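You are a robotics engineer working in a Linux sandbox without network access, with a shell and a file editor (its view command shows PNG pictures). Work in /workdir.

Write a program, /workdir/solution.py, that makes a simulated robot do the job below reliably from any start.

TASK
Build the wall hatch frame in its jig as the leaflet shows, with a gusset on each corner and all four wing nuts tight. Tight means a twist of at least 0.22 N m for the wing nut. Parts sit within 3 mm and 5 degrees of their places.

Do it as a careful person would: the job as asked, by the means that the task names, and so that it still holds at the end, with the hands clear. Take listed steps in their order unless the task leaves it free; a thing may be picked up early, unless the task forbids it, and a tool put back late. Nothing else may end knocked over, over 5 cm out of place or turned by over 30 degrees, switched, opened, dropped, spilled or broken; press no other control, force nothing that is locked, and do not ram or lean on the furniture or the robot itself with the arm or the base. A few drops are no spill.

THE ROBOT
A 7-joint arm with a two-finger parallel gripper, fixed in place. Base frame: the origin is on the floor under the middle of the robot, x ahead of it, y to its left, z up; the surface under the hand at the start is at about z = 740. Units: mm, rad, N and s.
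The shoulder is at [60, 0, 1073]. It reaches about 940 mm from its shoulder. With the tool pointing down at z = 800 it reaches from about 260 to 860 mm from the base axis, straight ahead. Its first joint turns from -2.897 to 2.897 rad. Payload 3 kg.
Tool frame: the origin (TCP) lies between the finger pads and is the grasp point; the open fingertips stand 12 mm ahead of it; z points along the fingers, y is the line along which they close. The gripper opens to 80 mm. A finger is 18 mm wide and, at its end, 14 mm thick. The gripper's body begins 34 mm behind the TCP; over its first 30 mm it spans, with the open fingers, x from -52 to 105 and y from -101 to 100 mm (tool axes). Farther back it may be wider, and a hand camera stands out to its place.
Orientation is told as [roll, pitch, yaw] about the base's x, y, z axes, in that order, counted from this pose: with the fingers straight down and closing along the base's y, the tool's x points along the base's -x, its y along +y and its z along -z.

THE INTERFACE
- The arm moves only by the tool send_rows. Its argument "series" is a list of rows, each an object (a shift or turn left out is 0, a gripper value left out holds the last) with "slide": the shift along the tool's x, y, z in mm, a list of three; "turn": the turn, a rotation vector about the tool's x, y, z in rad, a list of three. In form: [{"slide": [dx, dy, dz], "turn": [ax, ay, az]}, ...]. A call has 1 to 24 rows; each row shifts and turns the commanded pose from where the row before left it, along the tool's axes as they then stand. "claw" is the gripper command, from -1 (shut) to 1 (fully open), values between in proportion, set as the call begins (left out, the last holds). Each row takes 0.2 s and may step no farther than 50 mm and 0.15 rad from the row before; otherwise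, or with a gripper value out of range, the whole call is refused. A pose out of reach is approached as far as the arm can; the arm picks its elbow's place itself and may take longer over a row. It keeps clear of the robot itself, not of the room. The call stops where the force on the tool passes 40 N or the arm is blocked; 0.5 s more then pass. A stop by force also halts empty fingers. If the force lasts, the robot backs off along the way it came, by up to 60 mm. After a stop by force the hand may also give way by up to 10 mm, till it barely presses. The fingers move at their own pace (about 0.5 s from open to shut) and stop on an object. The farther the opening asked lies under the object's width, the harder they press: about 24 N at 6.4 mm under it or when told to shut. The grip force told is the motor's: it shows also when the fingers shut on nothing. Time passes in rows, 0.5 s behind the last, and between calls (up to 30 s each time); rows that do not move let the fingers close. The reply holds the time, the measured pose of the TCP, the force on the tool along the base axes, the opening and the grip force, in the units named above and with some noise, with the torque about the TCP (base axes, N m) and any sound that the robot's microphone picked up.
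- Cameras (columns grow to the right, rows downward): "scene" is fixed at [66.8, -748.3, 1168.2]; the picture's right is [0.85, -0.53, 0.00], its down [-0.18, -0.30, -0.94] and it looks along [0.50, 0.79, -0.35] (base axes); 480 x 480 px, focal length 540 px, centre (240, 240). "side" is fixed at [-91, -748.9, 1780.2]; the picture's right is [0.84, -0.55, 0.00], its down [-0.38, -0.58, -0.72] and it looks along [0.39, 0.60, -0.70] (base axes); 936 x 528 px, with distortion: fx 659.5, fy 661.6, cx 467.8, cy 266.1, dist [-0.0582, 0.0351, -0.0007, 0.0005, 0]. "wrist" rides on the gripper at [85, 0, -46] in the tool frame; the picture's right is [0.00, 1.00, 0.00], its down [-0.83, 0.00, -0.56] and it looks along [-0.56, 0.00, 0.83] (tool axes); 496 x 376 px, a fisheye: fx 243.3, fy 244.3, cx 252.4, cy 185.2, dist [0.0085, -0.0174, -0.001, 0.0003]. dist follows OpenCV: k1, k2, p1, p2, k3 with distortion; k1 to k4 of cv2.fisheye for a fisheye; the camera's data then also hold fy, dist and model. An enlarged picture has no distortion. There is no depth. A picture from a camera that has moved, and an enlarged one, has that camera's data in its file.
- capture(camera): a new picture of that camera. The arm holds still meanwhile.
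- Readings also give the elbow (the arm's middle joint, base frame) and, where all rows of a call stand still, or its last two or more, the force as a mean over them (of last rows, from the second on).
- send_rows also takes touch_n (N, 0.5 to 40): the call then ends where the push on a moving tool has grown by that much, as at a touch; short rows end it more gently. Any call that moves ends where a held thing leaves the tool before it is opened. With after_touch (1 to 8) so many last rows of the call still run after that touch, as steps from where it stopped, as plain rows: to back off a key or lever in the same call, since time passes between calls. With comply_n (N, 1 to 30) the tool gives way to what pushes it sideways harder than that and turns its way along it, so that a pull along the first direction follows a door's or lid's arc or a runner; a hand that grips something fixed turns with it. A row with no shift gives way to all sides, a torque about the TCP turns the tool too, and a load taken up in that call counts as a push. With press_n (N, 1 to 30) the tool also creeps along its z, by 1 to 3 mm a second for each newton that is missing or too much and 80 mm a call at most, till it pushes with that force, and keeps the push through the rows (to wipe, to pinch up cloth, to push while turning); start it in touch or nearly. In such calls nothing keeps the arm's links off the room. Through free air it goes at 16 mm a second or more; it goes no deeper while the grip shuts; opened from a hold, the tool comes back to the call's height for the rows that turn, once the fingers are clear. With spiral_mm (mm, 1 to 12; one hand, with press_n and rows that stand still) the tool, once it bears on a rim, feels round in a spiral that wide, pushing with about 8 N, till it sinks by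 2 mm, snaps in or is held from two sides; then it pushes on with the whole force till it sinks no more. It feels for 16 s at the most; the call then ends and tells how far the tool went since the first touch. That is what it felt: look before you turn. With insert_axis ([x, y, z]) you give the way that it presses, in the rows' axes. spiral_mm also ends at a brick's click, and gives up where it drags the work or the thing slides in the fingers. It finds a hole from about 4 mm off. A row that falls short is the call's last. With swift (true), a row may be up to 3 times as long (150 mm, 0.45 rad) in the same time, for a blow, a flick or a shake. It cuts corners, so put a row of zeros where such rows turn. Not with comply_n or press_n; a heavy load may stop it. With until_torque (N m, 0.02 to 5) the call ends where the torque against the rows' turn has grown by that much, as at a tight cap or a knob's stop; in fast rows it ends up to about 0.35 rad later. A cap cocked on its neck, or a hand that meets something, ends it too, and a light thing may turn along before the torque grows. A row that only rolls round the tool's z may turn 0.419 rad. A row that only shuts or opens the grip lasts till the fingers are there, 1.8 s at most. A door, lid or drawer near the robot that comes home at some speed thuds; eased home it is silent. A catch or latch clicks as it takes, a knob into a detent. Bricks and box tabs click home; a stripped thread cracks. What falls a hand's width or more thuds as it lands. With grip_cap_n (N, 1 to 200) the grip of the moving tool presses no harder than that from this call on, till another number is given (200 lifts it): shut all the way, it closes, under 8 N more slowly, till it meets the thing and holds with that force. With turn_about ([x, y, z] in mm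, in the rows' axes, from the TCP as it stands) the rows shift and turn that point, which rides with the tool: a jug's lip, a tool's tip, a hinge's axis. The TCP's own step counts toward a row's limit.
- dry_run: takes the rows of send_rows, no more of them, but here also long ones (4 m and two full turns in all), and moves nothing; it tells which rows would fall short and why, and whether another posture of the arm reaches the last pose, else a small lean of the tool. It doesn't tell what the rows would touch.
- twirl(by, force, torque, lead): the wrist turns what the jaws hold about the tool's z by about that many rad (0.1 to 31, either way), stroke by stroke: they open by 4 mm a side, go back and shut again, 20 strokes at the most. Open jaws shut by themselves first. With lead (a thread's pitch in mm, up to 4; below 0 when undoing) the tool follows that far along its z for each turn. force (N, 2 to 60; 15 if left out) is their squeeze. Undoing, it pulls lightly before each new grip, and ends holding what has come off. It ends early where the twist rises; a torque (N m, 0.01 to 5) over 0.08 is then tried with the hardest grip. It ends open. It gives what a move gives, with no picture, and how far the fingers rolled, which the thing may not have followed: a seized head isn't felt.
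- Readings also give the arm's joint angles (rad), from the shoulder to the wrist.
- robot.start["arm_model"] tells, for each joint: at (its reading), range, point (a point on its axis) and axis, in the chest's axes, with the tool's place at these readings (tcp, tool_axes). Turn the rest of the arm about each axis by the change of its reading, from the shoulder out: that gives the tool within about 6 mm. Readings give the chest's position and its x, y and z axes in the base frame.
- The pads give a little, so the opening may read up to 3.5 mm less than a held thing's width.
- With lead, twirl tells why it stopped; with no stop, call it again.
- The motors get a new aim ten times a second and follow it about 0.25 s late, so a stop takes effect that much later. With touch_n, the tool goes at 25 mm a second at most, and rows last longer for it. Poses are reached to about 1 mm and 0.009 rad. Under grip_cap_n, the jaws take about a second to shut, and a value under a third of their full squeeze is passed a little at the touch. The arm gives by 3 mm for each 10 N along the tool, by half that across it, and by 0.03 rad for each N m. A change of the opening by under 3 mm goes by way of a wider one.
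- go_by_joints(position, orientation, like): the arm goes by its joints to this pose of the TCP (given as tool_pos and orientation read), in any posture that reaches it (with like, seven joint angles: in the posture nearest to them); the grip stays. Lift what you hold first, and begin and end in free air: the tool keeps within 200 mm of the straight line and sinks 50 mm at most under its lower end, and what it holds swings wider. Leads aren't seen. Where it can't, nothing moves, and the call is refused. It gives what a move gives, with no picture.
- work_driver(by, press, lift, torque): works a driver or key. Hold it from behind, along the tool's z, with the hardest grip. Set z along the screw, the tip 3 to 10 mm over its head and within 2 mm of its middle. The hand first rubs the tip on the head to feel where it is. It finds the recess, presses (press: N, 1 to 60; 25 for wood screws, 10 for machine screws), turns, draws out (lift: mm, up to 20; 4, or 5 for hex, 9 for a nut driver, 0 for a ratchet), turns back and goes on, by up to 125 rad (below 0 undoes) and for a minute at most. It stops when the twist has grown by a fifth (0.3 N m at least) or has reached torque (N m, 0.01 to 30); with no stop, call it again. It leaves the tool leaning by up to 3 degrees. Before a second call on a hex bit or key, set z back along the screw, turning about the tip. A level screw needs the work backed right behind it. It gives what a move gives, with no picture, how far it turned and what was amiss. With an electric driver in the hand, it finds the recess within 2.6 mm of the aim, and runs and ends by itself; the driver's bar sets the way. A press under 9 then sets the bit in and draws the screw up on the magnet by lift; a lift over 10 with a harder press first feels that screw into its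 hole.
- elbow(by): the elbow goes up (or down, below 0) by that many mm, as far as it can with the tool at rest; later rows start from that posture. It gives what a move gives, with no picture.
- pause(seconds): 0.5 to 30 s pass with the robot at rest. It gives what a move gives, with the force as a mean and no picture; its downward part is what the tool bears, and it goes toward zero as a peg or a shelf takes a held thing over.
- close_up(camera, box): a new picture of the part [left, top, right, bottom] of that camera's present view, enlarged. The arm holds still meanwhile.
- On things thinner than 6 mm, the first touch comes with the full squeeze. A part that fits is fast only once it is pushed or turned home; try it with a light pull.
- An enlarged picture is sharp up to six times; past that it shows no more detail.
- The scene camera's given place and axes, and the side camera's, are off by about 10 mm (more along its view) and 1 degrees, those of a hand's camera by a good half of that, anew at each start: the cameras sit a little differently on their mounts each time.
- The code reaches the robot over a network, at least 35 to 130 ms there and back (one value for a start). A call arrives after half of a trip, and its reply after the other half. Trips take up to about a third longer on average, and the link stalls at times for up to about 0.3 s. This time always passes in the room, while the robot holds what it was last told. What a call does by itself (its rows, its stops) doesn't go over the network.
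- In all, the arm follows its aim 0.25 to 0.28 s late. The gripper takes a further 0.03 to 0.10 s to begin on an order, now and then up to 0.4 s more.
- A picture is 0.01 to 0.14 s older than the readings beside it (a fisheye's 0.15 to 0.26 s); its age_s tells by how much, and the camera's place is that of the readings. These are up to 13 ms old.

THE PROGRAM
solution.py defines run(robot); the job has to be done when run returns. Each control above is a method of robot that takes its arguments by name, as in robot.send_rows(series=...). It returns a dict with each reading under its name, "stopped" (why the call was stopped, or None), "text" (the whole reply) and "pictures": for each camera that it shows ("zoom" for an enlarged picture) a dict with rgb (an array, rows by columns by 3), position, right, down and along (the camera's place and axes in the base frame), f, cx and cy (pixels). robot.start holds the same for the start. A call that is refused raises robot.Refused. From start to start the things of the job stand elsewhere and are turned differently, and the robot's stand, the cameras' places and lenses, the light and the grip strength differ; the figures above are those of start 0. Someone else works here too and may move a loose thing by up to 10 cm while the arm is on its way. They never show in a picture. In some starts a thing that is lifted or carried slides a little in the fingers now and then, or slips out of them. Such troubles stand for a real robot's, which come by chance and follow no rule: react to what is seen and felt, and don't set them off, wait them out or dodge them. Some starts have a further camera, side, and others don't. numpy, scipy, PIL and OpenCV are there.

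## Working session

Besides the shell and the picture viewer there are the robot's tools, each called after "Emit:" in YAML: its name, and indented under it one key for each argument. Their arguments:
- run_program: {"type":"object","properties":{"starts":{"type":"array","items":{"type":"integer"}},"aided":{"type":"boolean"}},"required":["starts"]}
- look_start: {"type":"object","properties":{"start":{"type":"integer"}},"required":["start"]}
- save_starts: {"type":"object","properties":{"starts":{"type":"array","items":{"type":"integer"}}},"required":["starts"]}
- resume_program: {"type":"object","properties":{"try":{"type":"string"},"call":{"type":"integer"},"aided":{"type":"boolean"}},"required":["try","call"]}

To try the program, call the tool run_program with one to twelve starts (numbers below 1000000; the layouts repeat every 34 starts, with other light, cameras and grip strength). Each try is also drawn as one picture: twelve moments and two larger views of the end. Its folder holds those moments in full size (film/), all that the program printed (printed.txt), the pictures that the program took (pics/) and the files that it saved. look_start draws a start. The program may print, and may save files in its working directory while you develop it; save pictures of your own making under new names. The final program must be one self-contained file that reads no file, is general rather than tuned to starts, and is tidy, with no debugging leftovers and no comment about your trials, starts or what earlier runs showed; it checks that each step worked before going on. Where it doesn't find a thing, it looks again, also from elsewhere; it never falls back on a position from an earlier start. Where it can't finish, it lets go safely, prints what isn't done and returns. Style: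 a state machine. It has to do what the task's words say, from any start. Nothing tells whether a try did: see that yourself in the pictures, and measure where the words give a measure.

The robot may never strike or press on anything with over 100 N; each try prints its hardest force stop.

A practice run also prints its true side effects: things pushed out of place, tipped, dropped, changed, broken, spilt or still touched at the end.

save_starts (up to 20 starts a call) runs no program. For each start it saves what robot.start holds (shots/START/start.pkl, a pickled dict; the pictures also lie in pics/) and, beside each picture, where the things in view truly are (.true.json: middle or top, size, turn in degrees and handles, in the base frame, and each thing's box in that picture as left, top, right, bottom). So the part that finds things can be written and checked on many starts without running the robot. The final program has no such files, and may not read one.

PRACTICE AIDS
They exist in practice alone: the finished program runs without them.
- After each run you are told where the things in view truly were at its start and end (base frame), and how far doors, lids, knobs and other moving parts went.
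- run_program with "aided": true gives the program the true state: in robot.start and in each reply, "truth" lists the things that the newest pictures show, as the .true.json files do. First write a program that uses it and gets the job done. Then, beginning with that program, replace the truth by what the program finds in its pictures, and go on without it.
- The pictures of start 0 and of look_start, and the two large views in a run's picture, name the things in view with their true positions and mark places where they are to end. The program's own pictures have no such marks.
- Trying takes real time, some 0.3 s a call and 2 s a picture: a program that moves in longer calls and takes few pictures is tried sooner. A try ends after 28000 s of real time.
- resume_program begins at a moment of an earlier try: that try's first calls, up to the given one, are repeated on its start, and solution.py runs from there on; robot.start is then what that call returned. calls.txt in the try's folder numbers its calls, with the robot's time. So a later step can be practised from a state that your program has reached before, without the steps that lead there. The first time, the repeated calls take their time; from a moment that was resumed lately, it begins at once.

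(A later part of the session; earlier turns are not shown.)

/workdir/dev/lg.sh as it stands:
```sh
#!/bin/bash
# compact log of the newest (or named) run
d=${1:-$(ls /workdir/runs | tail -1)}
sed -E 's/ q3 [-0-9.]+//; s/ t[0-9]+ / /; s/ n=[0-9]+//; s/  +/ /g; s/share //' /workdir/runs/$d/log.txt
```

Emit:
run_program:
  starts: [25,26,27,28,29,30,31,32,33]

```text
start 25: the program ran to its end; ended at 1331 s after 665 calls; force stops 0; side effects: none; picture: runs/039_start25/film.png
truly, at the start (base frame, mm): notched rail middle [524.0, 394.0, 768.0], turned 6.0 degrees; drilled end stud middle [625.0, 501.0, 759.0], turned -4.0 degrees; grooved inner stud middle [652.0, -7.0, 759.0], turned -9.0 degrees; notched rail middle [565.0, 452.0, 768.0], turned 1.0 degrees; drilled end stud middle [581.0, 593.0, 759.0], turned -1.0 degrees; grooved inner stud middle [568.0, -67.0, 759.0], turned 0.0 degrees; short blocking piece middle [382.0, -193.0, 753.0], turned 106.0 degrees; short blocking piece middle [460.0, -167.0, 753.0], turned -113.0 degrees; short blocking piece middle [778.0, -69.0, 753.0], turned -14.0 degrees; short blocking piece middle [768.0, -185.0, 753.0], turned -106.0 degrees; short blocking piece middle [641.0, -159.0, 753.0], turned -137.0 degrees; corner gusset middle [397.0, 314.0, 746.0], turned -103.0 degrees; corner gusset middle [378.0, 238.0, 746.0], turned -89.0 degrees; corner gusset middle [424.0, 148.0, 746.0], turned -16.0 degrees; corner gusset middle [368.0, 4.0, 746.0], turned 67.0 degrees; wing nut middle [473.0, 529.0, 749.0], turned -12.0 degrees
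truly, at the end (base frame, mm): notched rail middle [671.0, 195.0, 780.0], turned 90.0 degrees; drilled end stud middle [580.0, 326.0, 771.0], turned 180.0 degrees; grooved inner stud middle [580.0, 151.0, 771.0], turned 0.0 degrees; notched rail middle [489.0, 195.0, 780.0], turned 90.0 degrees; drilled end stud middle [580.0, 64.0, 771.0], turned 0.0 degrees; grooved inner stud middle [580.0, 238.0, 771.0], turned -180.0 degrees; short blocking piece middle [546.0, 282.0, 777.0], turned 90.0 degrees; short blocking piece middle [614.0, 107.0, 777.0], turned -90.0 degrees; short blocking piece middle [614.0, 282.0, 777.0], turned 90.0 degrees; short blocking piece middle [579.0, 195.0, 777.0], turned -90.0 degrees; short blocking piece middle [546.0, 107.0, 777.0], turned 90.0 degrees; corner gusset middle [655.0, 80.0, 796.0], turned 90.0 degrees; corner gusset middle [505.0, 310.0, 796.0], turned -90.0 degrees; corner gusset middle [504.0, 79.0, 796.0], turned 89.0 degrees; corner gusset middle [655.0, 310.0, 796.0], turned 180.0 degrees; wing nut middle [600.0, 400.0, 749.0], turned 94.0 degrees
bring: the part has slipped out of the fingers
bring: the part has slipped out of the fingers
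bring: the part has slipped out of the fingers
bring: the part has slipped out of the fingers
Not done: 4 x wing nut.
calls 665 real 1735

start 26: the program ran to its end; ended at 1609 s after 757 calls; force stops 0; side effects: none; picture: runs/039_start26/film.png
truly, at the start (base frame, mm): notched rail middle [319.0, 687.0, 768.0], turned 43.0 degrees; drilled end stud middle [271.0, 760.0, 759.0], turned 47.0 degrees; grooved inner stud middle [566.0, 339.0, 759.0], turned 42.0 degrees; notched rail middle [250.0, 677.0, 768.0], turned 45.0 degrees; drilled end stud middle [136.0, 769.0, 759.0], turned 46.0 degrees; grooved inner stud middle [641.0, 342.0, 759.0], turned 45.0 degrees; short blocking piece middle [522.0, 182.0, 753.0], turned 145.0 degrees; short blocking piece middle [695.0, 338.0, 753.0], turned -133.0 degrees; short blocking piece middle [707.0, 215.0, 753.0], turned -137.0 degrees; short blocking piece middle [658.0, 235.0, 753.0], turned -144.0 degrees; short blocking piece middle [798.0, 463.0, 753.0], turned -62.0 degrees; corner gusset middle [170.0, 518.0, 746.0], turned 130.0 degrees; corner gusset middle [233.0, 465.0, 746.0], turned 68.0 degrees; corner gusset middle [319.0, 396.0, 746.0], turned 76.0 degrees; corner gusset middle [441.0, 304.0, 746.0], turned -152.0 degrees; wing nut middle [131.0, 618.0, 749.0], turned 40.0 degrees
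truly, at the end (base frame, mm): notched rail middle [513.0, 576.0, 781.0], turned 135.0 degrees; drilled end stud middle [358.0, 605.0, 771.0], turned -135.0 degrees; grooved inner stud middle [419.0, 543.0, 771.0], turned -135.0 degrees; notched rail middle [385.0, 448.0, 781.0], turned 135.0 degrees; drilled end stud middle [541.0, 420.0, 771.0], turned 45.0 degrees; grooved inner stud middle [480.0, 481.0, 771.0], turned 45.0 degrees; short blocking piece middle [412.0, 599.0, 777.0], turned -46.0 degrees; short blocking piece middle [450.0, 512.0, 777.0], turned -46.0 degrees; short blocking piece middle [364.0, 551.0, 777.0], turned -45.0 degrees; short blocking piece middle [534.0, 475.0, 777.0], turned 134.0 degrees; short blocking piece middle [486.0, 427.0, 777.0], turned 135.0 degrees; corner gusset middle [422.0, 647.0, 796.0], turned -135.0 degrees; corner gusset middle [583.0, 484.0, 796.0], turned 135.0 degrees; corner gusset middle [477.0, 378.0, 796.0], turned 46.0 degrees; corner gusset middle [315.0, 540.0, 796.0], turned -44.0 degrees; wing nut middle [421.0, 669.0, 811.0], turned 73.0 degrees
bring: the part has slipped out of the fingers
grasp: the fingers did not get the wing nut as meant
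calls 757 real 1908

start 27: the program ran to its end; ended at 1373 s after 681 calls; force stops 0; side effects: none; picture: runs/039_start27/film.png
truly, at the start (base frame, mm): notched rail middle [587.0, 190.0, 768.0], turned 11.0 degrees; drilled end stud middle [562.0, 308.0, 759.0], turned -174.0 degrees; grooved inner stud middle [555.0, -222.0, 759.0], turned 3.0 degrees; notched rail middle [555.0, 252.0, 768.0], turned 0.0 degrees; drilled end stud middle [692.0, 369.0, 759.0], turned 6.0 degrees; grooved inner stud middle [548.0, -175.0, 759.0], turned 0.0 degrees; short blocking piece middle [644.0, -273.0, 753.0], turned 163.0 degrees; short blocking piece middle [542.0, -295.0, 753.0], turned 35.0 degrees; short blocking piece middle [751.0, -378.0, 753.0], turned 115.0 degrees; short blocking piece middle [534.0, -384.0, 753.0], turned -4.0 degrees; short blocking piece middle [633.0, -381.0, 753.0], turned 14.0 degrees; corner gusset middle [401.0, 103.0, 746.0], turned -86.0 degrees; corner gusset middle [380.0, -99.0, 746.0], turned -87.0 degrees; corner gusset middle [370.0, 227.0, 746.0], turned 171.0 degrees; corner gusset middle [392.0, -238.0, 746.0], turned 60.0 degrees; wing nut middle [530.0, 356.0, 749.0], turned -4.0 degrees
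truly, at the end (base frame, mm): notched rail middle [670.0, -5.0, 781.0], turned -90.0 degrees; drilled end stud middle [580.0, 126.0, 771.0], turned 180.0 degrees; grooved inner stud middle [580.0, -48.0, 771.0], turned 0.0 degrees; notched rail middle [489.0, -5.0, 781.0], turned -90.0 degrees; drilled end stud middle [580.0, -136.0, 771.0], turned 0.0 degrees; grooved inner stud middle [580.0, 39.0, 771.0], turned 180.0 degrees; short blocking piece middle [580.0, -4.0, 777.0], turned 90.0 degrees; short blocking piece middle [615.0, 82.0, 777.0], turned 90.0 degrees; short blocking piece middle [547.0, 82.0, 777.0], turned -90.0 degrees; short blocking piece middle [614.0, -92.0, 777.0], turned -90.0 degrees; short blocking piece middle [546.0, -91.0, 777.0], turned -90.0 degrees; corner gusset middle [505.0, 111.0, 796.0], turned -90.0 degrees; corner gusset middle [504.0, -119.0, 796.0], turned 1.0 degrees; corner gusset middle [655.0, -119.0, 796.0], turned 88.0 degrees; corner gusset middle [656.0, 110.0, 796.0], turned -180.0 degrees; wing nut middle [489.0, -135.0, 811.0], turned 16.0 degrees
calls 681 real 1731

start 28: the program ran to its end; ended at 1459 s after 756 calls; force stops 0; side effects: none; picture: runs/039_start28/film.png
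truly, at the start (base frame, mm): notched rail middle [307.0, 631.0, 768.0], turned 41.0 degrees; drilled end stud middle [228.0, 732.0, 759.0], turned 46.0 degrees; grooved inner stud middle [576.0, 389.0, 759.0], turned 40.0 degrees; notched rail middle [297.0, 717.0, 768.0], turned 40.0 degrees; drilled end stud middle [191.0, 769.0, 759.0], turned 49.0 degrees; grooved inner stud middle [657.0, 339.0, 759.0], turned 41.0 degrees; short blocking piece middle [594.0, 184.0, 753.0], turned 50.0 degrees; short blocking piece middle [601.0, 116.0, 753.0], turned -132.0 degrees; short blocking piece middle [520.0, 209.0, 753.0], turned -71.0 degrees; short blocking piece middle [716.0, 279.0, 753.0], turned 47.0 degrees; short blocking piece middle [772.0, 351.0, 753.0], turned -97.0 degrees; corner gusset middle [170.0, 496.0, 746.0], turned 145.0 degrees; corner gusset middle [245.0, 454.0, 746.0], turned -157.0 degrees; corner gusset middle [328.0, 370.0, 746.0], turned 12.0 degrees; corner gusset middle [402.0, 299.0, 746.0], turned 105.0 degrees; wing nut middle [40.0, 659.0, 749.0], turned 142.0 degrees
truly, at the end (base frame, mm): notched rail middle [385.0, 449.0, 781.0], turned 135.0 degrees; drilled end stud middle [357.0, 605.0, 771.0], turned -135.0 degrees; grooved inner stud middle [480.0, 482.0, 771.0], turned 45.0 degrees; notched rail middle [513.0, 576.0, 781.0], turned 135.0 degrees; drilled end stud middle [541.0, 420.0, 771.0], turned 45.0 degrees; grooved inner stud middle [418.0, 544.0, 771.0], turned -135.0 degrees; short blocking piece middle [412.0, 599.0, 777.0], turned 135.0 degrees; short blocking piece middle [534.0, 475.0, 777.0], turned 135.0 degrees; short blocking piece middle [449.0, 513.0, 777.0], turned -45.0 degrees; short blocking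 piece middle [486.0, 427.0, 777.0], turned -45.0 degrees; short blocking piece middle [364.0, 551.0, 777.0], turned -45.0 degrees; corner gusset middle [583.0, 484.0, 796.0], turned 135.0 degrees; corner gusset middle [421.0, 648.0, 796.0], turned -135.0 degrees; corner gusset middle [476.0, 377.0, 796.0], turned 44.0 degrees; corner gusset middle [315.0, 541.0, 796.0], turned -46.0 degrees; wing nut middle [477.0, 356.0, 811.0], turned 73.0 degrees
bring: the part has slipped out of the fingers
calls 756 real 1802

start 29: the program ran to its end; ended at 1523 s after 764 calls; force stops 0; side effects: none; picture: runs/039_start29/film.png
truly, at the start (base frame, mm): notched rail middle [226.0, 513.0, 768.0], turned 49.0 degrees; drilled end stud middle [177.0, 618.0, 759.0], turned -136.0 degrees; grooved inner stud middle [520.0, 247.0, 759.0], turned 58.0 degrees; notched rail middle [214.0, 571.0, 768.0], turned 45.0 degrees; drilled end stud middle [192.0, 776.0, 759.0], turned 8.0 degrees; grooved inner stud middle [605.0, 421.0, 759.0], turned 129.0 degrees; short blocking piece middle [549.0, 3.0, 753.0], turned -146.0 degrees; short blocking piece middle [631.0, 228.0, 753.0], turned -45.0 degrees; short blocking piece middle [789.0, 412.0, 753.0], turned -60.0 degrees; short blocking piece middle [739.0, 194.0, 753.0], turned -97.0 degrees; short blocking piece middle [595.0, 110.0, 753.0], turned 136.0 degrees; corner gusset middle [206.0, 355.0, 746.0], turned 39.0 degrees; corner gusset middle [258.0, 310.0, 746.0], turned -42.0 degrees; corner gusset middle [345.0, 263.0, 746.0], turned -27.0 degrees; corner gusset middle [395.0, 166.0, 746.0], turned 41.0 degrees; wing nut middle [123.0, 644.0, 749.0], turned -171.0 degrees
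truly, at the end (base frame, mm): notched rail middle [478.0, 471.0, 781.0], turned 135.0 degrees; drilled end stud middle [322.0, 500.0, 771.0], turned -135.0 degrees; grooved inner stud middle [383.0, 438.0, 771.0], turned -135.0 degrees; notched rail middle [349.0, 343.0, 781.0], turned 135.0 degrees; drilled end stud middle [506.0, 314.0, 771.0], turned 45.0 degrees; grooved inner stud middle [444.0, 376.0, 771.0], turned 45.0 degrees; short blocking piece middle [414.0, 407.0, 777.0], turned -46.0 degrees; short blocking piece middle [499.0, 369.0, 777.0], turned -45.0 degrees; short blocking piece middle [450.0, 321.0, 777.0], turned 135.0 degrees; short blocking piece middle [329.0, 445.0, 777.0], turned 135.0 degrees; short blocking piece middle [377.0, 493.0, 777.0], turned -45.0 degrees; corner gusset middle [279.0, 436.0, 796.0], turned -45.0 degrees; corner gusset middle [441.0, 272.0, 796.0], turned 46.0 degrees; corner gusset middle [548.0, 378.0, 796.0], turned 135.0 degrees; corner gusset middle [386.0, 542.0, 796.0], turned -136.0 degrees; wing nut middle [441.0, 250.0, 811.0], turned -167.0 degrees
grasp: the fingers did not get the end stud as meant
calls 764 real 1779

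start 30: the program ran to its end; ended at 2226 s after 1130 calls; force stops 0; side effects: none; picture: runs/039_start30/film.png
truly, at the start (base frame, mm): notched rail middle [218.0, 507.0, 768.0], turned 46.0 degrees; drilled end stud middle [224.0, 669.0, 759.0], turned 48.0 degrees; grooved inner stud middle [583.0, 273.0, 759.0], turned 45.0 degrees; notched rail middle [214.0, 572.0, 768.0], turned 40.0 degrees; drilled end stud middle [187.0, 690.0, 759.0], turned 45.0 degrees; grooved inner stud middle [606.0, 235.0, 759.0], turned 45.0 degrees; short blocking piece middle [494.0, 144.0, 753.0], turned -57.0 degrees; short blocking piece middle [555.0, 31.0, 753.0], turned 78.0 degrees; short blocking piece middle [611.0, 160.0, 753.0], turned 37.0 degrees; short blocking piece middle [829.0, 409.0, 753.0], turned 63.0 degrees; short blocking piece middle [755.0, 233.0, 753.0], turned 82.0 degrees; corner gusset middle [65.0, 551.0, 746.0], turned -140.0 degrees; corner gusset middle [242.0, 339.0, 746.0], turned -53.0 degrees; corner gusset middle [322.0, 227.0, 746.0], turned -32.0 degrees; corner gusset middle [477.0, 71.0, 746.0], turned -55.0 degrees; wing nut middle [76.0, 460.0, 749.0], turned 165.0 degrees
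truly, at the end (base frame, mm): notched rail middle [349.0, 343.0, 781.0], turned 135.0 degrees; drilled end stud middle [322.0, 499.0, 771.0], turned -135.0 degrees; grooved inner stud middle [383.0, 437.0, 771.0], turned -135.0 degrees; notched rail middle [478.0, 470.0, 781.0], turned 135.0 degrees; drilled end stud middle [505.0, 314.0, 771.0], turned 45.0 degrees; grooved inner stud middle [444.0, 375.0, 771.0], turned 45.0 degrees; short blocking piece middle [498.0, 368.0, 777.0], turned 135.0 degrees; short blocking piece middle [413.0, 406.0, 777.0], turned 135.0 degrees; short blocking piece middle [377.0, 492.0, 777.0], turned 134.0 degrees; short blocking piece middle [450.0, 321.0, 777.0], turned -45.0 degrees; short blocking piece middle [328.0, 445.0, 777.0], turned -45.0 degrees; corner gusset middle [387.0, 541.0, 796.0], turned -134.0 degrees; corner gusset middle [279.0, 435.0, 796.0], turned -45.0 degrees; corner gusset middle [441.0, 272.0, 796.0], turned 45.0 degrees; corner gusset middle [548.0, 378.0, 796.0], turned 135.0 degrees; wing nut middle [570.0, 378.0, 811.0], turned 48.0 degrees
grasp: the hand touched something on its way down to the block
grasp: the hand touched something on its way down to the block
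tip_up: the hand touched something on its way down to the block
grasp: the hand touched something on its way down to the block
grasp: the hand touched something on its way down to the block
grasp: the fingers did not get the gusset as meant
calls 1130 real 2976

start 31: the program ran to its end; ended at 1349 s after 723 calls; force stops 0; side effects: none; picture: runs/039_start31/film.png
truly, at the start (base frame, mm): notched rail middle [255.0, 673.0, 768.0], turned 46.0 degrees; drilled end stud middle [227.0, 801.0, 759.0], turned 41.0 degrees; grooved inner stud middle [537.0, 412.0, 759.0], turned -128.0 degrees; notched rail middle [194.0, 706.0, 768.0], turned 46.0 degrees; drilled end stud middle [176.0, 851.0, 759.0], turned 51.0 degrees; grooved inner stud middle [654.0, 413.0, 759.0], turned -140.0 degrees; short blocking piece middle [477.0, 284.0, 753.0], turned -55.0 degrees; short blocking piece middle [562.0, 275.0, 753.0], turned 43.0 degrees; short blocking piece middle [681.0, 361.0, 753.0], turned 43.0 degrees; short blocking piece middle [701.0, 298.0, 753.0], turned 83.0 degrees; short blocking piece middle [827.0, 395.0, 753.0], turned 148.0 degrees; corner gusset middle [76.0, 682.0, 746.0], turned 44.0 degrees; corner gusset middle [247.0, 499.0, 746.0], turned 19.0 degrees; corner gusset middle [305.0, 419.0, 746.0], turned 110.0 degrees; corner gusset middle [597.0, 222.0, 746.0], turned 97.0 degrees; wing nut middle [35.0, 746.0, 749.0], turned -109.0 degrees
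truly, at the end (base frame, mm): notched rail middle [478.0, 612.0, 781.0], turned 135.0 degrees; drilled end stud middle [321.0, 641.0, 771.0], turned -135.0 degrees; grooved inner stud middle [444.0, 517.0, 771.0], turned 45.0 degrees; notched rail middle [350.0, 484.0, 781.0], turned 135.0 degrees; drilled end stud middle [506.0, 455.0, 771.0], turned 45.0 degrees; grooved inner stud middle [383.0, 579.0, 771.0], turned -135.0 degrees; short blocking piece middle [377.0, 634.0, 777.0], turned -45.0 degrees; short blocking piece middle [414.0, 548.0, 777.0], turned 135.0 degrees; short blocking piece middle [499.0, 510.0, 777.0], turned 135.0 degrees; short blocking piece middle [328.0, 587.0, 777.0], turned -45.0 degrees; short blocking piece middle [450.0, 462.0, 777.0], turned -46.0 degrees; corner gusset middle [548.0, 520.0, 796.0], turned 135.0 degrees; corner gusset middle [442.0, 413.0, 796.0], turned 45.0 degrees; corner gusset middle [279.0, 576.0, 796.0], turned -45.0 degrees; corner gusset middle [386.0, 683.0, 796.0], turned -135.0 degrees; wing nut middle [442.0, 392.0, 811.0], turned -116.0 degrees
calls 723 real 1683

start 32: the program ran to its end; ended at 1298 s after 675 calls; force stops 0; side effects: none; picture: runs/039_start32/film.png
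truly, at the start (base frame, mm): notched rail middle [580.0, 299.0, 768.0], turned -5.0 degrees; drilled end stud middle [613.0, 411.0, 759.0], turned -1.0 degrees; grooved inner stud middle [599.0, -87.0, 759.0], turned 6.0 degrees; notched rail middle [581.0, 358.0, 768.0], turned -3.0 degrees; drilled end stud middle [640.0, 453.0, 759.0], turned 3.0 degrees; grooved inner stud middle [693.0, -144.0, 759.0], turned -3.0 degrees; short blocking piece middle [410.0, -291.0, 753.0], turned 13.0 degrees; short blocking piece middle [407.0, -130.0, 753.0], turned 1.0 degrees; short blocking piece middle [776.0, -336.0, 753.0], turned -128.0 degrees; short blocking piece middle [525.0, -242.0, 753.0], turned 110.0 degrees; short blocking piece middle [621.0, -253.0, 753.0], turned -42.0 degrees; corner gusset middle [376.0, 322.0, 746.0], turned 81.0 degrees; corner gusset middle [402.0, 135.0, 746.0], turned 145.0 degrees; corner gusset middle [432.0, 45.0, 746.0], turned -21.0 degrees; corner gusset middle [393.0, -44.0, 746.0], turned 32.0 degrees; wing nut middle [379.0, 215.0, 749.0], turned 126.0 degrees
truly, at the end (base frame, mm): notched rail middle [670.0, 95.0, 781.0], turned 90.0 degrees; drilled end stud middle [580.0, 226.0, 771.0], turned 180.0 degrees; grooved inner stud middle [579.0, 52.0, 771.0], turned 0.0 degrees; notched rail middle [489.0, 95.0, 781.0], turned 90.0 degrees; drilled end stud middle [580.0, -35.0, 771.0], turned 0.0 degrees; grooved inner stud middle [580.0, 139.0, 771.0], turned 180.0 degrees; short blocking piece middle [580.0, 95.0, 777.0], turned 90.0 degrees; short blocking piece middle [546.0, 9.0, 777.0], turned -90.0 degrees; short blocking piece middle [546.0, 182.0, 777.0], turned 90.0 degrees; short blocking piece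 middle [614.0, 182.0, 777.0], turned -90.0 degrees; short blocking piece middle [613.0, 8.0, 777.0], turned 90.0 degrees; corner gusset middle [655.0, 210.0, 796.0], turned -179.0 degrees; corner gusset middle [504.0, -19.0, 796.0], turned 1.0 degrees; corner gusset middle [505.0, 211.0, 796.0], turned -90.0 degrees; corner gusset middle [655.0, -20.0, 796.0], turned 90.0 degrees; wing nut middle [489.0, -35.0, 811.0], turned -160.0 degrees
calls 675 real 1581

start 33: the program ran to its end; ended at 1286 s after 659 calls; force stops 0; side effects: none; picture: runs/039_start33/film.png
truly, at the start (base frame, mm): notched rail middle [288.0, 536.0, 768.0], turned 48.0 degrees; drilled end stud middle [216.0, 602.0, 759.0], turned 41.0 degrees; grooved inner stud middle [621.0, 345.0, 759.0], turned 44.0 degrees; notched rail middle [236.0, 555.0, 768.0], turned 47.0 degrees; drilled end stud middle [220.0, 737.0, 759.0], turned 42.0 degrees; grooved inner stud middle [599.0, 207.0, 759.0], turned 44.0 degrees; short blocking piece middle [484.0, 107.0, 753.0], turned -63.0 degrees; short blocking piece middle [608.0, 163.0, 753.0], turned 45.0 degrees; short blocking piece middle [751.0, 325.0, 753.0], turned -82.0 degrees; short blocking piece middle [620.0, 84.0, 753.0], turned 40.0 degrees; short blocking piece middle [680.0, 224.0, 753.0], turned 52.0 degrees; corner gusset middle [236.0, 333.0, 746.0], turned -49.0 degrees; corner gusset middle [363.0, 245.0, 746.0], turned 57.0 degrees; corner gusset middle [281.0, 280.0, 746.0], turned -138.0 degrees; corner gusset middle [518.0, 241.0, 746.0], turned 43.0 degrees; wing nut middle [114.0, 507.0, 749.0], turned -164.0 degrees
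truly, at the end (base frame, mm): notched rail middle [478.0, 470.0, 781.0], turned 135.0 degrees; drilled end stud middle [322.0, 499.0, 771.0], turned -135.0 degrees; grooved inner stud middle [383.0, 438.0, 771.0], turned -135.0 degrees; notched rail middle [349.0, 343.0, 781.0], turned 135.0 degrees; drilled end stud middle [505.0, 314.0, 771.0], turned 45.0 degrees; grooved inner stud middle [444.0, 376.0, 771.0], turned 45.0 degrees; short blocking piece middle [450.0, 321.0, 777.0], turned 135.0 degrees; short blocking piece middle [329.0, 445.0, 777.0], turned 135.0 degrees; short blocking piece middle [414.0, 406.0, 777.0], turned -45.0 degrees; short blocking piece middle [377.0, 492.0, 777.0], turned 135.0 degrees; short blocking piece middle [499.0, 369.0, 777.0], turned -45.0 degrees; corner gusset middle [441.0, 272.0, 796.0], turned 46.0 degrees; corner gusset middle [386.0, 541.0, 796.0], turned -134.0 degrees; corner gusset middle [548.0, 378.0, 796.0], turned 135.0 degrees; corner gusset middle [278.0, 436.0, 796.0], turned -44.0 degrees; wing nut middle [570.0, 378.0, 811.0], turned -123.0 degrees
calls 659 real 1566
```

```bash
cd /workdir/dev; cat sm.py; python3 sm.py 039 | cut -c1-250 | head -120
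```

```text
"""sm.py RUNPREFIX [all]: a line a part (only odd ones unless all)"""
import sys,re,glob
for d in sorted(glob.glob(f'/workdir/runs/{sys.argv[1]}*')):
    L=open(d+'/log.txt').read().split('\n'); print(d.split('/')[-1]); out=[]; st=''
    for l in L:
        m=re.match(r'(\d+): (\w+) @(\d+) ?(.*)',l)
        if m:
            st=m[2]
            if st=='approach':
                g=re.match(r'(.*?) \[(\S+) (\S+) .*?-> \[(\S+) (\S+) .*\] (\w+) grip.* (w\S+) .*cost (\S+)',m[4])
                out.append([f' {m[1]}@{m[3]} {g[1][:5]} ({float(g[2]):.0f},{float(g[3]):.0f})>({float(g[4]):.0f},{float(g[5]):.0f}) c{g[8]}{" "+g[7] if g[6]!="fit" else ""} ',''])
            elif st not in ('choose','survey','find_jig'): out[-1][1]+=dict(grasp='g',bring='b',aim='a',enter='e',press='p',release='r',set_down='S',start_thread='n',tighten='t',next_nut='',finish='',stop='',inspect='',push_home='',tip_up='T').get(st,f' {st}{m[1]} ')
            continue
        if not out: continue
        if l.startswith('PRINT') or 'REFUSED' in l: out[-1][1]+=' !'+l[6:50]+' '
        if l.startswith('   stray') or 'INJECTED' in l: out[-1][1]+=' {'+re.sub(r' views.*','',l.strip())+'} '
        if re.match(r'  \d+  press_n',l) and st!='start_thread': out[-1][1]+='~'
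        if 'sound' in l or 'thud' in l or 'crack' in l: out[-1][1]+='<snd>'
        m=re.match(r'   (fit .*?) view (\d+) share (\S+) moved \[(.*?)\] \[(.*?)\]',l); h=re.match(r'   hand (\S+) moved \[(.*?)\] \[(.*?)\] view (\d+)',l)
        if h: m=[0,'fit hand',h[4],h[1],h[2],h[3]]
        if m and (h or st not in ('aim','inspect')):
            v=[float(x) for x in m[4].split()]; w=[float(x) for x in m[5].split()]; big=max(map(abs,v))
            if float(m[3])<.65 or big>(1.2 if h else 2) or (max(map(abs,w))>.04 and 'wing' not in m[1]): out[-1][1]+=f'[{m[1][4:8]} v{m[2]} {m[3]} {v[0]:.1f},{v[1]:.1f},{v[2]:.1f}'+(f' r{max(w,key=abs):.2f}' if max(map(abs,w))>.02 else '')+']'
    for a,b in out:
        if len(sys.argv)>2 or not re.fullmatch(r'gb(S|a(e~?)+pr|ant+)',b): print(a+b)
039_start25
 3@28 rail (-199,-56)>(0,90) c1.0 gb !bring: the part has slipped out of the finge  recover6  search7  {stray rail [-121 -10 10] y2.60 p0.00 r-1.67 m0.55 flat v56} 
 9@60 rail (-111,7)>(-100,26) c1.1 w0 T search11  {stray rail [-101 22 19] y2.60 p-0.01 r-0.00 m0.54 flat v88} 
 32@136 end s (-306,44)>(-130,0) c1.0 gb !bring: the part has slipped out of the finge  recover35  search36  {stray end stud [-282 37 7] y1.93 p0.00 r-0.00 m0.66 flat v164} 
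 73@253 inner (202,72)>(44,-0) c3.4 g[hand v261 0.62 0.5,-0.0,0.0]bae~e~pr
 117@354 block (354,61)>(87,-34) c4.0 g[hand v361 0.86 2.0,0.0,0.0]bae~pr
 146@424 gusse (-43,-202)>(-115,-75) c3.5 gba[hand v433 0.86 0.4,-0.0,1.2 r0.07]eepr
 155@443 gusse (47,-156)>(115,-75) c3.8 gb !bring: the part has slipped out of the finge  recover158  search159  {stray gusset [12 -131 3] y-1.85 p0.31 r-0.08 m0.68 odd v471} 
 161@473 gusse (23,-133)>(115,-75) c3.9 gba[hand v483 0.93 -1.6,-0.0,7.2 r0.21]eepr
 173@501 wing  (-333,-106)>(-130,90) c2.5 gb !bring: the part has slipped out of the finge  recover176  search177  {stray wing nut [-205 5 -4] y-0.16 p0.07 r2.00 m0.55 flat v529} 
 179@533 wing  (-205,9)>(-202,24) c2.7 w0 [wing v536 0.58 -0.4,0.2,0.3]T search181  {stray wing nut [-1 -76 41] y3.01 p-0.93 r-2.98 m0.42 odd v561}  {stray wing nut [68 -6 34] y-1.77 p-0.68 r3.04 m0.37 odd v567}  {stray wing nut [93 -51 14] y-0.29 p0
039_start26
 3@28 rail (-215,31)>(0,90) c3.5 gbae~p~~ae~pr
 51@145 inner (257,15)>(-44,0) c2.8 gb !bring: the part has slipped out of the finge  recover54  search55  {stray inner stud [256 11 6] y-1.57 p0.00 r0.02 m0.66 flat v172} 
 102@270 block (392,-29)>(-87,-34) c4.4 g[hand v276 0.95 -3.2,-0.0,0.5 r-0.04]bae~pr
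 110@287 block (282,211)>(300,100) c13.4 w77 [bloc v289 0.59 0.1,-0.5,-0.0]gbS
 153@376 gusse (142,-154)>(-115,-75) c5.6 g[hand v382 0.59 4.2,0.0,-0.6]ba[hand v384 0.54 -0.2,-0.0,-0.0]ee~pr[guss v398 0.88 2.1,-0.8,-0.0 r-0.04]
 172@458 wing  (-340,-91)>(130,90) c2.5 g[hand v466 0.77 1.3,-0.0,0.0]bananant
 183@533 wing  (66,146)>(-130,-90) c7.5 g[hand v540 0.00 0.0,-0.0,0.0] !grasp: the fingers did not get the wing nut   recover185  search186  {stray wing nut [65 147 -9] y1.88 p0.01 r0.01 m0.52 flat v561} 
 200@630 wing  (201,137)>(240,100) c3.1 w33 gbS[hand v637 0.61 0.0,0.0,0.8][wing v642 0.59 0.7,0.1,-0.0]
 205@642 wing  (240,101)>(130,-90) c2.5 g[hand v649 0.86 1.5,-0.0,0.0]banttttt
039_start27
 57@154 inner (217,-25)>(44,0) c1.9 gbaee~~pr
 156@365 wing  (355,-200)>(-130,90) c2.5 gba[hand v373 0.64 0.7,-0.0,-1.6 r0.22]na[hand v381 0.52 -0.0,0.0,0.0]na[hand v389 0.55 -0.0,0.0,0.2]na[hand v397 0.56 -0.0,0.0,0.2]na[hand v406 0.49 -0.0,-0.0,-0.1]nt
039_start28
 3@28 wing  (68,-128)>(180,-200) c4.7 w33 gbS[wing v42 0.66 -0.0,-2.0,-0.0 r0.12]
 48@141 inner (270,24)>(-44,0) c1.9 gb !bring: the part has slipped out of the finge  recover51  search52  {stray inner stud [275 17 -2] y-1.84 p0.00 r-1.56 m0.66 flat v170} 
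 54@174 inner (257,22)>(236,28) c1.5 w0 T search56  {stray inner stud [239 26 8] y-1.79 p-0.00 r0.01 m0.64 flat v203} 
 111@336 block (354,24)>(87,-34) c6.2 g[hand v343 0.92 -2.1,0.0,-0.7]bae~pr
 122@362 gusse (-103,-187)>(-115,75) c2.0 gba[hand v372 0.91 0.4,-0.0,1.1 r-0.07]eepr
 140@402 gusse (15,-186)>(115,-75) c2.2 g[hand v408 0.93 -1.2,0.0,-0.0]baeepr
039_start29
 31@96 end s (-418,104)>(-330,100) c6.4 w19 g !grasp: the fingers did not get the end stud   recover33  search34  {stray end stud [-419 103 8] y0.46 p-0.01 r0.03 m0.72 flat v125} 
 93@273 block (381,80)>(-87,-34) c6.2 gbae~~pr
 101@294 block (262,270)>(270,130) c8.2 w19 gbS[hand v302 0.28 -0.6,0.0,1.3 r-0.21][bloc v307 0.92 4.3,0.7,-0.0]
039_start30
 96@243 block (291,296)>(-330,130) c6.7 w19 gbS[bloc v270 0.43 -0.1,3.4,-0.0 r-0.06] search100  {stray block [-310 128 -2] y1.53 p0.02 r1.59 m0.59 flat v289} 
 102@293 block (-323,129)>(-313,100) c0.5 w26 g !grasp: the hand touched something on its way  recover104  search105  {stray block [-310 129 -2] y1.53 p-0.00 r-1.55 m0.72 flat v320} 
 107@324 block (-297,128)>(-330,143) c0.5 w26 g !grasp: the hand touched something on its way  recover109  search110  {stray block [-310 129 -3] y1.52 p-0.00 r-1.55 m0.70 flat v349} 
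 112@353 block (-298,128)>(-330,143) c1.9 w26 gbS search116  {stray block [-331 129 -3] y-3.13 p-0.00 r-1.60 m0.74 flat v385} 
 118@389 block (-331,142)>(-332,160) c1.0 w0 T !tip_up: the hand touched something on its wa  recover120  search121  {stray block [-331 128 -2] y0.00 p-0.00 r1.60 m0.72 flat v414} 
 123@418 block (-331,141)>(-331,160) c1.0 w0 T search125  {stray block [-332 140 -3] y0.01 p0.00 r-1.54 m0.63 flat v446} 
 127@450 block (-331,127)>(-339,139) c1.5 w26 g !grasp: the hand touched something on its way  recover129  search130  {stray block [-332 140 -3] y-3.13 p-0.01 r1.54 m0.64 flat v475} 
 132@479 block (-332,127)>(-339,139) c3.1 w26 gbS search136  {stray block [-330 130 -3] y0.74 p-0.01 r-1.54 m0.78 flat v510} 
 138@514 block (-321,120)>(-330,143) c0.5 w26 g !grasp: the hand touched something on its way  recover140  search141  {stray block [-330 130 -3] y-2.40 p0.01 r1.53 m0.73 flat v540} 
 143@544 block (-322,121)>(-330,143) c1.9 w26 gbS search147  {stray block [-330 130 -3] y0.00 p0.00 r1.60 m0.76 flat v577} 
 149@581 block (-330,143)>(-330,161) c1.0 w0 T search151  {stray block [-330 21 -4] y-3.13 p-0.01 r-1.60 m0.75 flat v610} 
 153@612 block (-330,34)>(-330,52) c1.0 w0 T search155  {stray block [-330 44 1] y-3.14 p-0.01 r3.11 m0.73 odd v640} 
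 177@696 gusse (282,-192)>(115,75) c2.9 gba[hand v707 0.89 0.1,0.0,5.7 r0.07]eepr
 186@716 gusse (62,-192)>(-115,-75) c3.5 g !grasp: the fingers did not get the gusset as  recover188  search189  {stray gusset [7 -172 -6] y0.23 p-0.01 r0.01 m0.80 flat v743} 
 191@747 gusse (-74,-168)>(-115,-75) c3.5 g[hand v754 0.85 -1.5,0.0,-0.0]baeepr
039_start31
 88@242 block (380,27)>(-87,-34) c7.0 g[hand v249 0.87 1.7,0.0,0.0]bae~pr
 138@362 gusse (14,-168)>(-115,-75) c3.5 g[hand v369 0.92 -5.6,0.0,-0.4]bae~pr
 149@388 wing  (403,-174)>(-130,90) c2.5 [wing v390 0.86 2.1,0.2,-0.0]gbant
 170@577 wing  (-406,-129)>(-330,-140) c6.0 w33 gbS[hand v588 0.62 -0.0,-0.0,0.4]
039_start32
 31@95 end s (-358,60)>(130,0) c1.6 gbae~ep~r
 132@337 gusse (-39,-178)>(115,-75) c5.5 g[hand v343 0.83 -5.5,-0.0,-2.6]baeepr
039_start33
 3@28 rail (-181,2)>(0,90) c2.0 gbae~~pr
 72@193 block (374,-83)>(-87,34) c1.0 gbae~pr[bloc v209 0.92 -2.0,0.2,-0.0]
 167@536 wing  (-393,-199)>(-330,-200) c3.5 w33 gbS[hand v544 0.63 -0.0,0.0,0.2]
```

```bash
cd /workdir/dev; ./lg.sh 039_start25 | awk '/^173: /{p=1} p' | grep -v "claw=1 \[" | cut -c1-200 | head -110
```

```text
173: approach @501 wing nut [-333.4 -106.5 -12.0] -> [-130.5 90.5 50.0] fit grip [.0 .0 14.5] w14 [.00 .00 .00 .00 .00] open 30 cost 2.5
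 502 claw=-0.26 [-331.8 -105.2 86.3] o[-.005 .003 1.378] F[-.3 .5 .4] M[.01 .03 -.04] w29.5 
 fit wing nut view 503 0.80 moved [-.78 .41 -.00] [-.000 -.000 -.009] at [-333.98 -107.19 -12.00] 1.368
174: grasp @503 
 504 touch_n=4 [-335.6 -107.6 21.7] o[-.002 .000 1.375] F[-.0 .1 .2] M[-.02 .00 -.02] w29.5 
 505 [-334.9 -108.0 21.9] o[-.000 .000 1.366] F[-.2 -.1 -.0] M[.03 .00 -.01] w29.5 
 506 touch_n=4 [-333.6 -107.4 2.4] o[-.002 .000 1.366] F[.1 .1 .0] M[.00 .03 .00] w29.5 
 507 claw=-1 [-333.5 -107.5 2.4] o[.007 -.004 1.366] F[.3 .0 -.1] M[.01 -.01 .01] w12.9 
 hand 0.80 moved [-.05 -.00 .00] [-.000 .000 .000] view 508
175: bring @508 
 509 [-154.3 65.5 81.2] o[.005 .000 -2.755] F[1.2 -2.0 -.8] M[.13 .07 -.02] w0.1 row 21: the held thing left the tool 
PRINT bring: the part has slipped out of the fingers
176: recover @509 
 510 [-156.1 64.5 81.6] o[.005 -.002 -2.755] F[.1 .1 -.1] M[-.01 -.01 .00] w0.1 
 511 [-156.2 64.0 131.0] o[.005 -.002 -2.757] F[.1 -.2 -.0] M[.00 .03 .00] w0.1 
177: search @511 
 528 [-167.2 -.8 258.7] o[-.002 -.108 2.188] F[.5 .4 -.2] M[.00 .06 .01] w80.1 
 530 [-24.4 .9 271.6] o[.001 -.037 1.975] F[-.1 -.3 -.0] M[.00 -.02 -.03] w80.1 
 532 [-190.2 -180.4 291.3] o[-.007 .157 2.427] F[-.5 .3 .0] M[.00 .02 -.01] w80.1 
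 stray wing nut [-205 5 -4] y-0.16 p0.07 r2.00 m0.55 flat v529
 cpu 44
178: choose @533 
179: approach @533 wing nut [-204.7 9.3 -1.6] -> [-202.4 23.6 -12.0] TIP grip [-.0 20.3 8.7] w0 [.00] open 17 cost 2.7
 534 claw=-0.578 [-206.5 -41.5 126.0] o[.251 .030 -.860] F[-.6 .5 .1] M[.01 .01 .01] w16.9 
 535 claw=-0.578 [-209.6 -9.7 87.4] o[.316 .007 -.162] F[.6 .1 .2] M[-.05 .01 .02] w16.9 
 fit wing nut view 536 0.58 moved [-.44 .18 .30] [.000 .011 -.006] at [-205.23 9.06 -1.59] -0.148
180: tip_up @536 
 537 touch_n=4 [-207.8 -8.7 19.2] o[.310 -.002 -.144] F[.2 .0 -.3] M[-.02 -.03 .00] w16.9 
 538 touch_n=2.5 [-207.6 -8.2 12.4] o[.312 -.002 -.144] F[.0 .3 -.7] M[-.02 -.01 .03] w17.0 row 6: TOUCH 
 539 [-207.9 -7.9 12.1] o[.314 -.000 -.144] F[.1 .0 4.0] M[-.02 -.04 .00] w17.3 
 540 [-203.9 16.5 15.1] o[.313 -.002 -.144] F[-.2 -.1 .2] M[-.02 .01 .02] w17.1 
 541 [-203.9 16.5 15.1] o[.313 -.002 -.144] F[-.2 .0 .1] M[.02 .03 .01] w17.1 
 542 [-204.3 15.9 64.4] o[.311 -.002 -.144] F[.1 .2 .3] M[-.01 -.03 .00] w17.1 
181: search @542 
 560 [-80.8 -30.9 134.1] o[.262 .070 .334] F[.0 .0 .1] M[.00 .02 .02] w80.3 
 562 [-80.8 -30.9 134.1] o[.262 .070 .334] F[.1 .1 .1] M[.01 .01 .01] w80.3 
 564 [-80.8 -30.9 134.1] o[.262 .070 .334] F[.1 .3 .1] M[-.03 .02 .01] w80.3 
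 stray wing nut [-1 -76 41] y3.01 p-0.93 r-2.98 m0.42 odd v561
 566 [-80.8 -30.9 134.1] o[.262 .070 .334] F[-.1 -.1 .0] M[-.02 .00 -.04] w80.3 
 568 [-80.8 -30.9 134.1] o[.262 .070 .334] F[-.1 .1 -.1] M[.02 -.02 -.01] w80.3 
 570 [-80.8 -30.9 134.1] o[.262 .070 .334] F[-.3 .0 -.1] M[-.04 .06 -.01] w80.3 
 stray wing nut [68 -6 34] y-1.77 p-0.68 r3.04 m0.37 odd v567
 572 [-80.8 -30.9 134.1] o[.262 .070 .334] F[-.1 .0 -.2] M[.01 .00 -.01] w80.3 
 574 [-80.8 -30.9 134.1] o[.262 .070 .334] F[.1 .2 .3] M[-.01 .02 -.01] w80.3 
 576 [-80.8 -30.9 134.1] o[.262 .070 .334] F[-.1 -.1 .2] M[-.01 -.02 -.01] w80.3 
 stray wing nut [93 -51 14] y-0.29 p0.23 r-3.10 m0.40 odd v573
 578 [-80.8 -30.9 134.1] o[.262 .070 .334] F[-.2 .1 -.2] M[-.02 -.02 .00] w80.3 
 580 [-80.8 -30.9 134.1] o[.262 .070 .334] F[.1 .1 -.1] M[.00 -.01 -.02] w80.3 
 582 [-80.8 -30.9 134.1] o[.262 .070 .334] F[.0 -.1 .1] M[.02 -.03 .03] w80.3 
 stray wing nut [-29 -75 38] y2.35 p-0.76 r0.59 m0.27 odd v579
 584 [-80.8 -30.9 134.1] o[.262 .070 .334] F[.1 -.1 -.1] M[-.01 .01 .01] w80.3 
 586 [-80.8 -30.9 134.1] o[.262 .070 .334] F[.3 -.1 -.1] M[.02 -.04 .00] w80.3 
 588 [-80.8 -30.9 134.1] o[.262 .070 .334] F[.0 -.1 .2] M[.01 -.04 -.05] w80.3 
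 stray wing nut [67 -6 30] y-1.87 p-1.01 r-2.91 m0.34 odd v585
 590 [-81.2 -30.4 133.9] o[.262 .070 .334] F[-.3 .2 -.2] M[-.03 -.01 .02] w80.3 
 592 [-80.3 -30.8 132.8] o[.262 .070 .334] F[.1 -.2 -.3] M[-.01 .02 .01] w80.3 
 594 [-81.3 -31.0 133.9] o[.262 .070 .334] F[.4 -.1 .3] M[-.01 -.01 -.02] w80.3 
 stray wing nut [-150 42 11] y-3.12 p0.67 r-0.65 m0.26 odd v591
 cpu 122
182: search @595 
 612 [-80.9 -31.1 133.0] o[.262 .070 .334] F[-.1 -.1 -.0] M[-.03 .04 -.01] w80.3 
 614 [-81.0 -31.0 134.1] o[.262 .070 .334] F[.1 .7 .0] M[.00 .01 .00] w80.3 
 616 [-81.8 -30.2 133.2] o[.262 .070 .334] F[.1 -.2 .1] M[.00 -.01 -.01] w80.3 
 stray wing nut [-10 -74 36] y-2.56 p0.04 r1.88 m0.22 odd v613
 618 [-81.2 -30.9 134.2] o[.262 .070 .334] F[-.2 -.2 -.0] M[-.02 .00 .01] w80.3 
 620 [-81.2 -31.0 134.2] o[.262 .070 .334] F[-.2 -.3 .2] M[.01 .01 .01] w80.3 
 622 [-81.2 -30.9 134.2] o[.262 .070 .334] F[-.2 .1 -.2] M[.01 .02 -.02] w80.3 
 stray wing nut [81 -19 21] y-2.54 p0.02 r1.14 m0.29 odd v619
 624 [-81.2 -31.0 134.2] o[.262 .070 .334] F[.1 .1 -.1] M[-.02 -.02 .00] w80.3 
 626 [-81.1 -30.9 133.1] o[.262 .070 .334] F[.2 .2 -.4] M[.02 .01 -.01] w80.3 
 628 [-82.0 -30.1 134.4] o[.262 .070 .334] F[.1 -.1 -.1] M[.00 -.02 .02] w80.3 
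 stray wing nut [-88 -72 53] y2.99 p-0.66 r1.75 m0.27 odd v625
 cpu 65
183: search @629 
 646 [-81.0 -30.9 133.9] o[.262 .070 .334] F[-.0 .0 -.4] M[-.02 .01 .04] w80.3 
 648 [-81.1 -30.9 134.9] o[.262 .070 .334] F[.1 -.1 -.1] M[-.01 .00 -.04] w80.3 
 650 [-81.8 -32.0 134.8] o[.262 .070 .334] F[-.0 -.1 .1] M[.00 .01 .00] w80.3 
 stray wing nut [-23 -74 48] y-2.56 p0.03 r-2.91 m0.27 odd v647
 652 [-81.1 -31.1 133.8] o[.262 .070 .334] F[-.2 -.3 -.2] M[-.02 .00 .00] w80.3 
 654 [-81.0 -31.0 134.9] o[.262 .070 .334] F[-.2 .2 .2] M[.01 .00 .00] w80.3 
 656 [-81.4 -31.1 133.6] o[.260 .070 .334] F[-.0 .2 .0] M[-.01 .04 -.02] w80.3 
 stray wing nut [70 -5 27] y1.30 p0.98 r2.93 m0.32 odd v653
 658 [-79.9 -31.5 134.8] o[.260 .070 .334] F[-.1 -.5 -.1] M[.01 -.01 -.02] w80.3 
 660 [-81.2 -30.2 135.0] o[.260 .070 .334] F[.2 .0 -.2] M[-.01 -.02 .01] w80.3 
 662 [-81.1 -30.3 134.9] o[.262 .070 .334] F[.5 .0 -.2] M[.01 .00 -.02] w80.3 
 stray wing nut [-83 -49 42] y2.37 p0.36 r-2.09 m0.18 odd v659
 cpu 65
184: finish @663 
185: stop @665 
PRINT Not done: 4 x wing nut.
```

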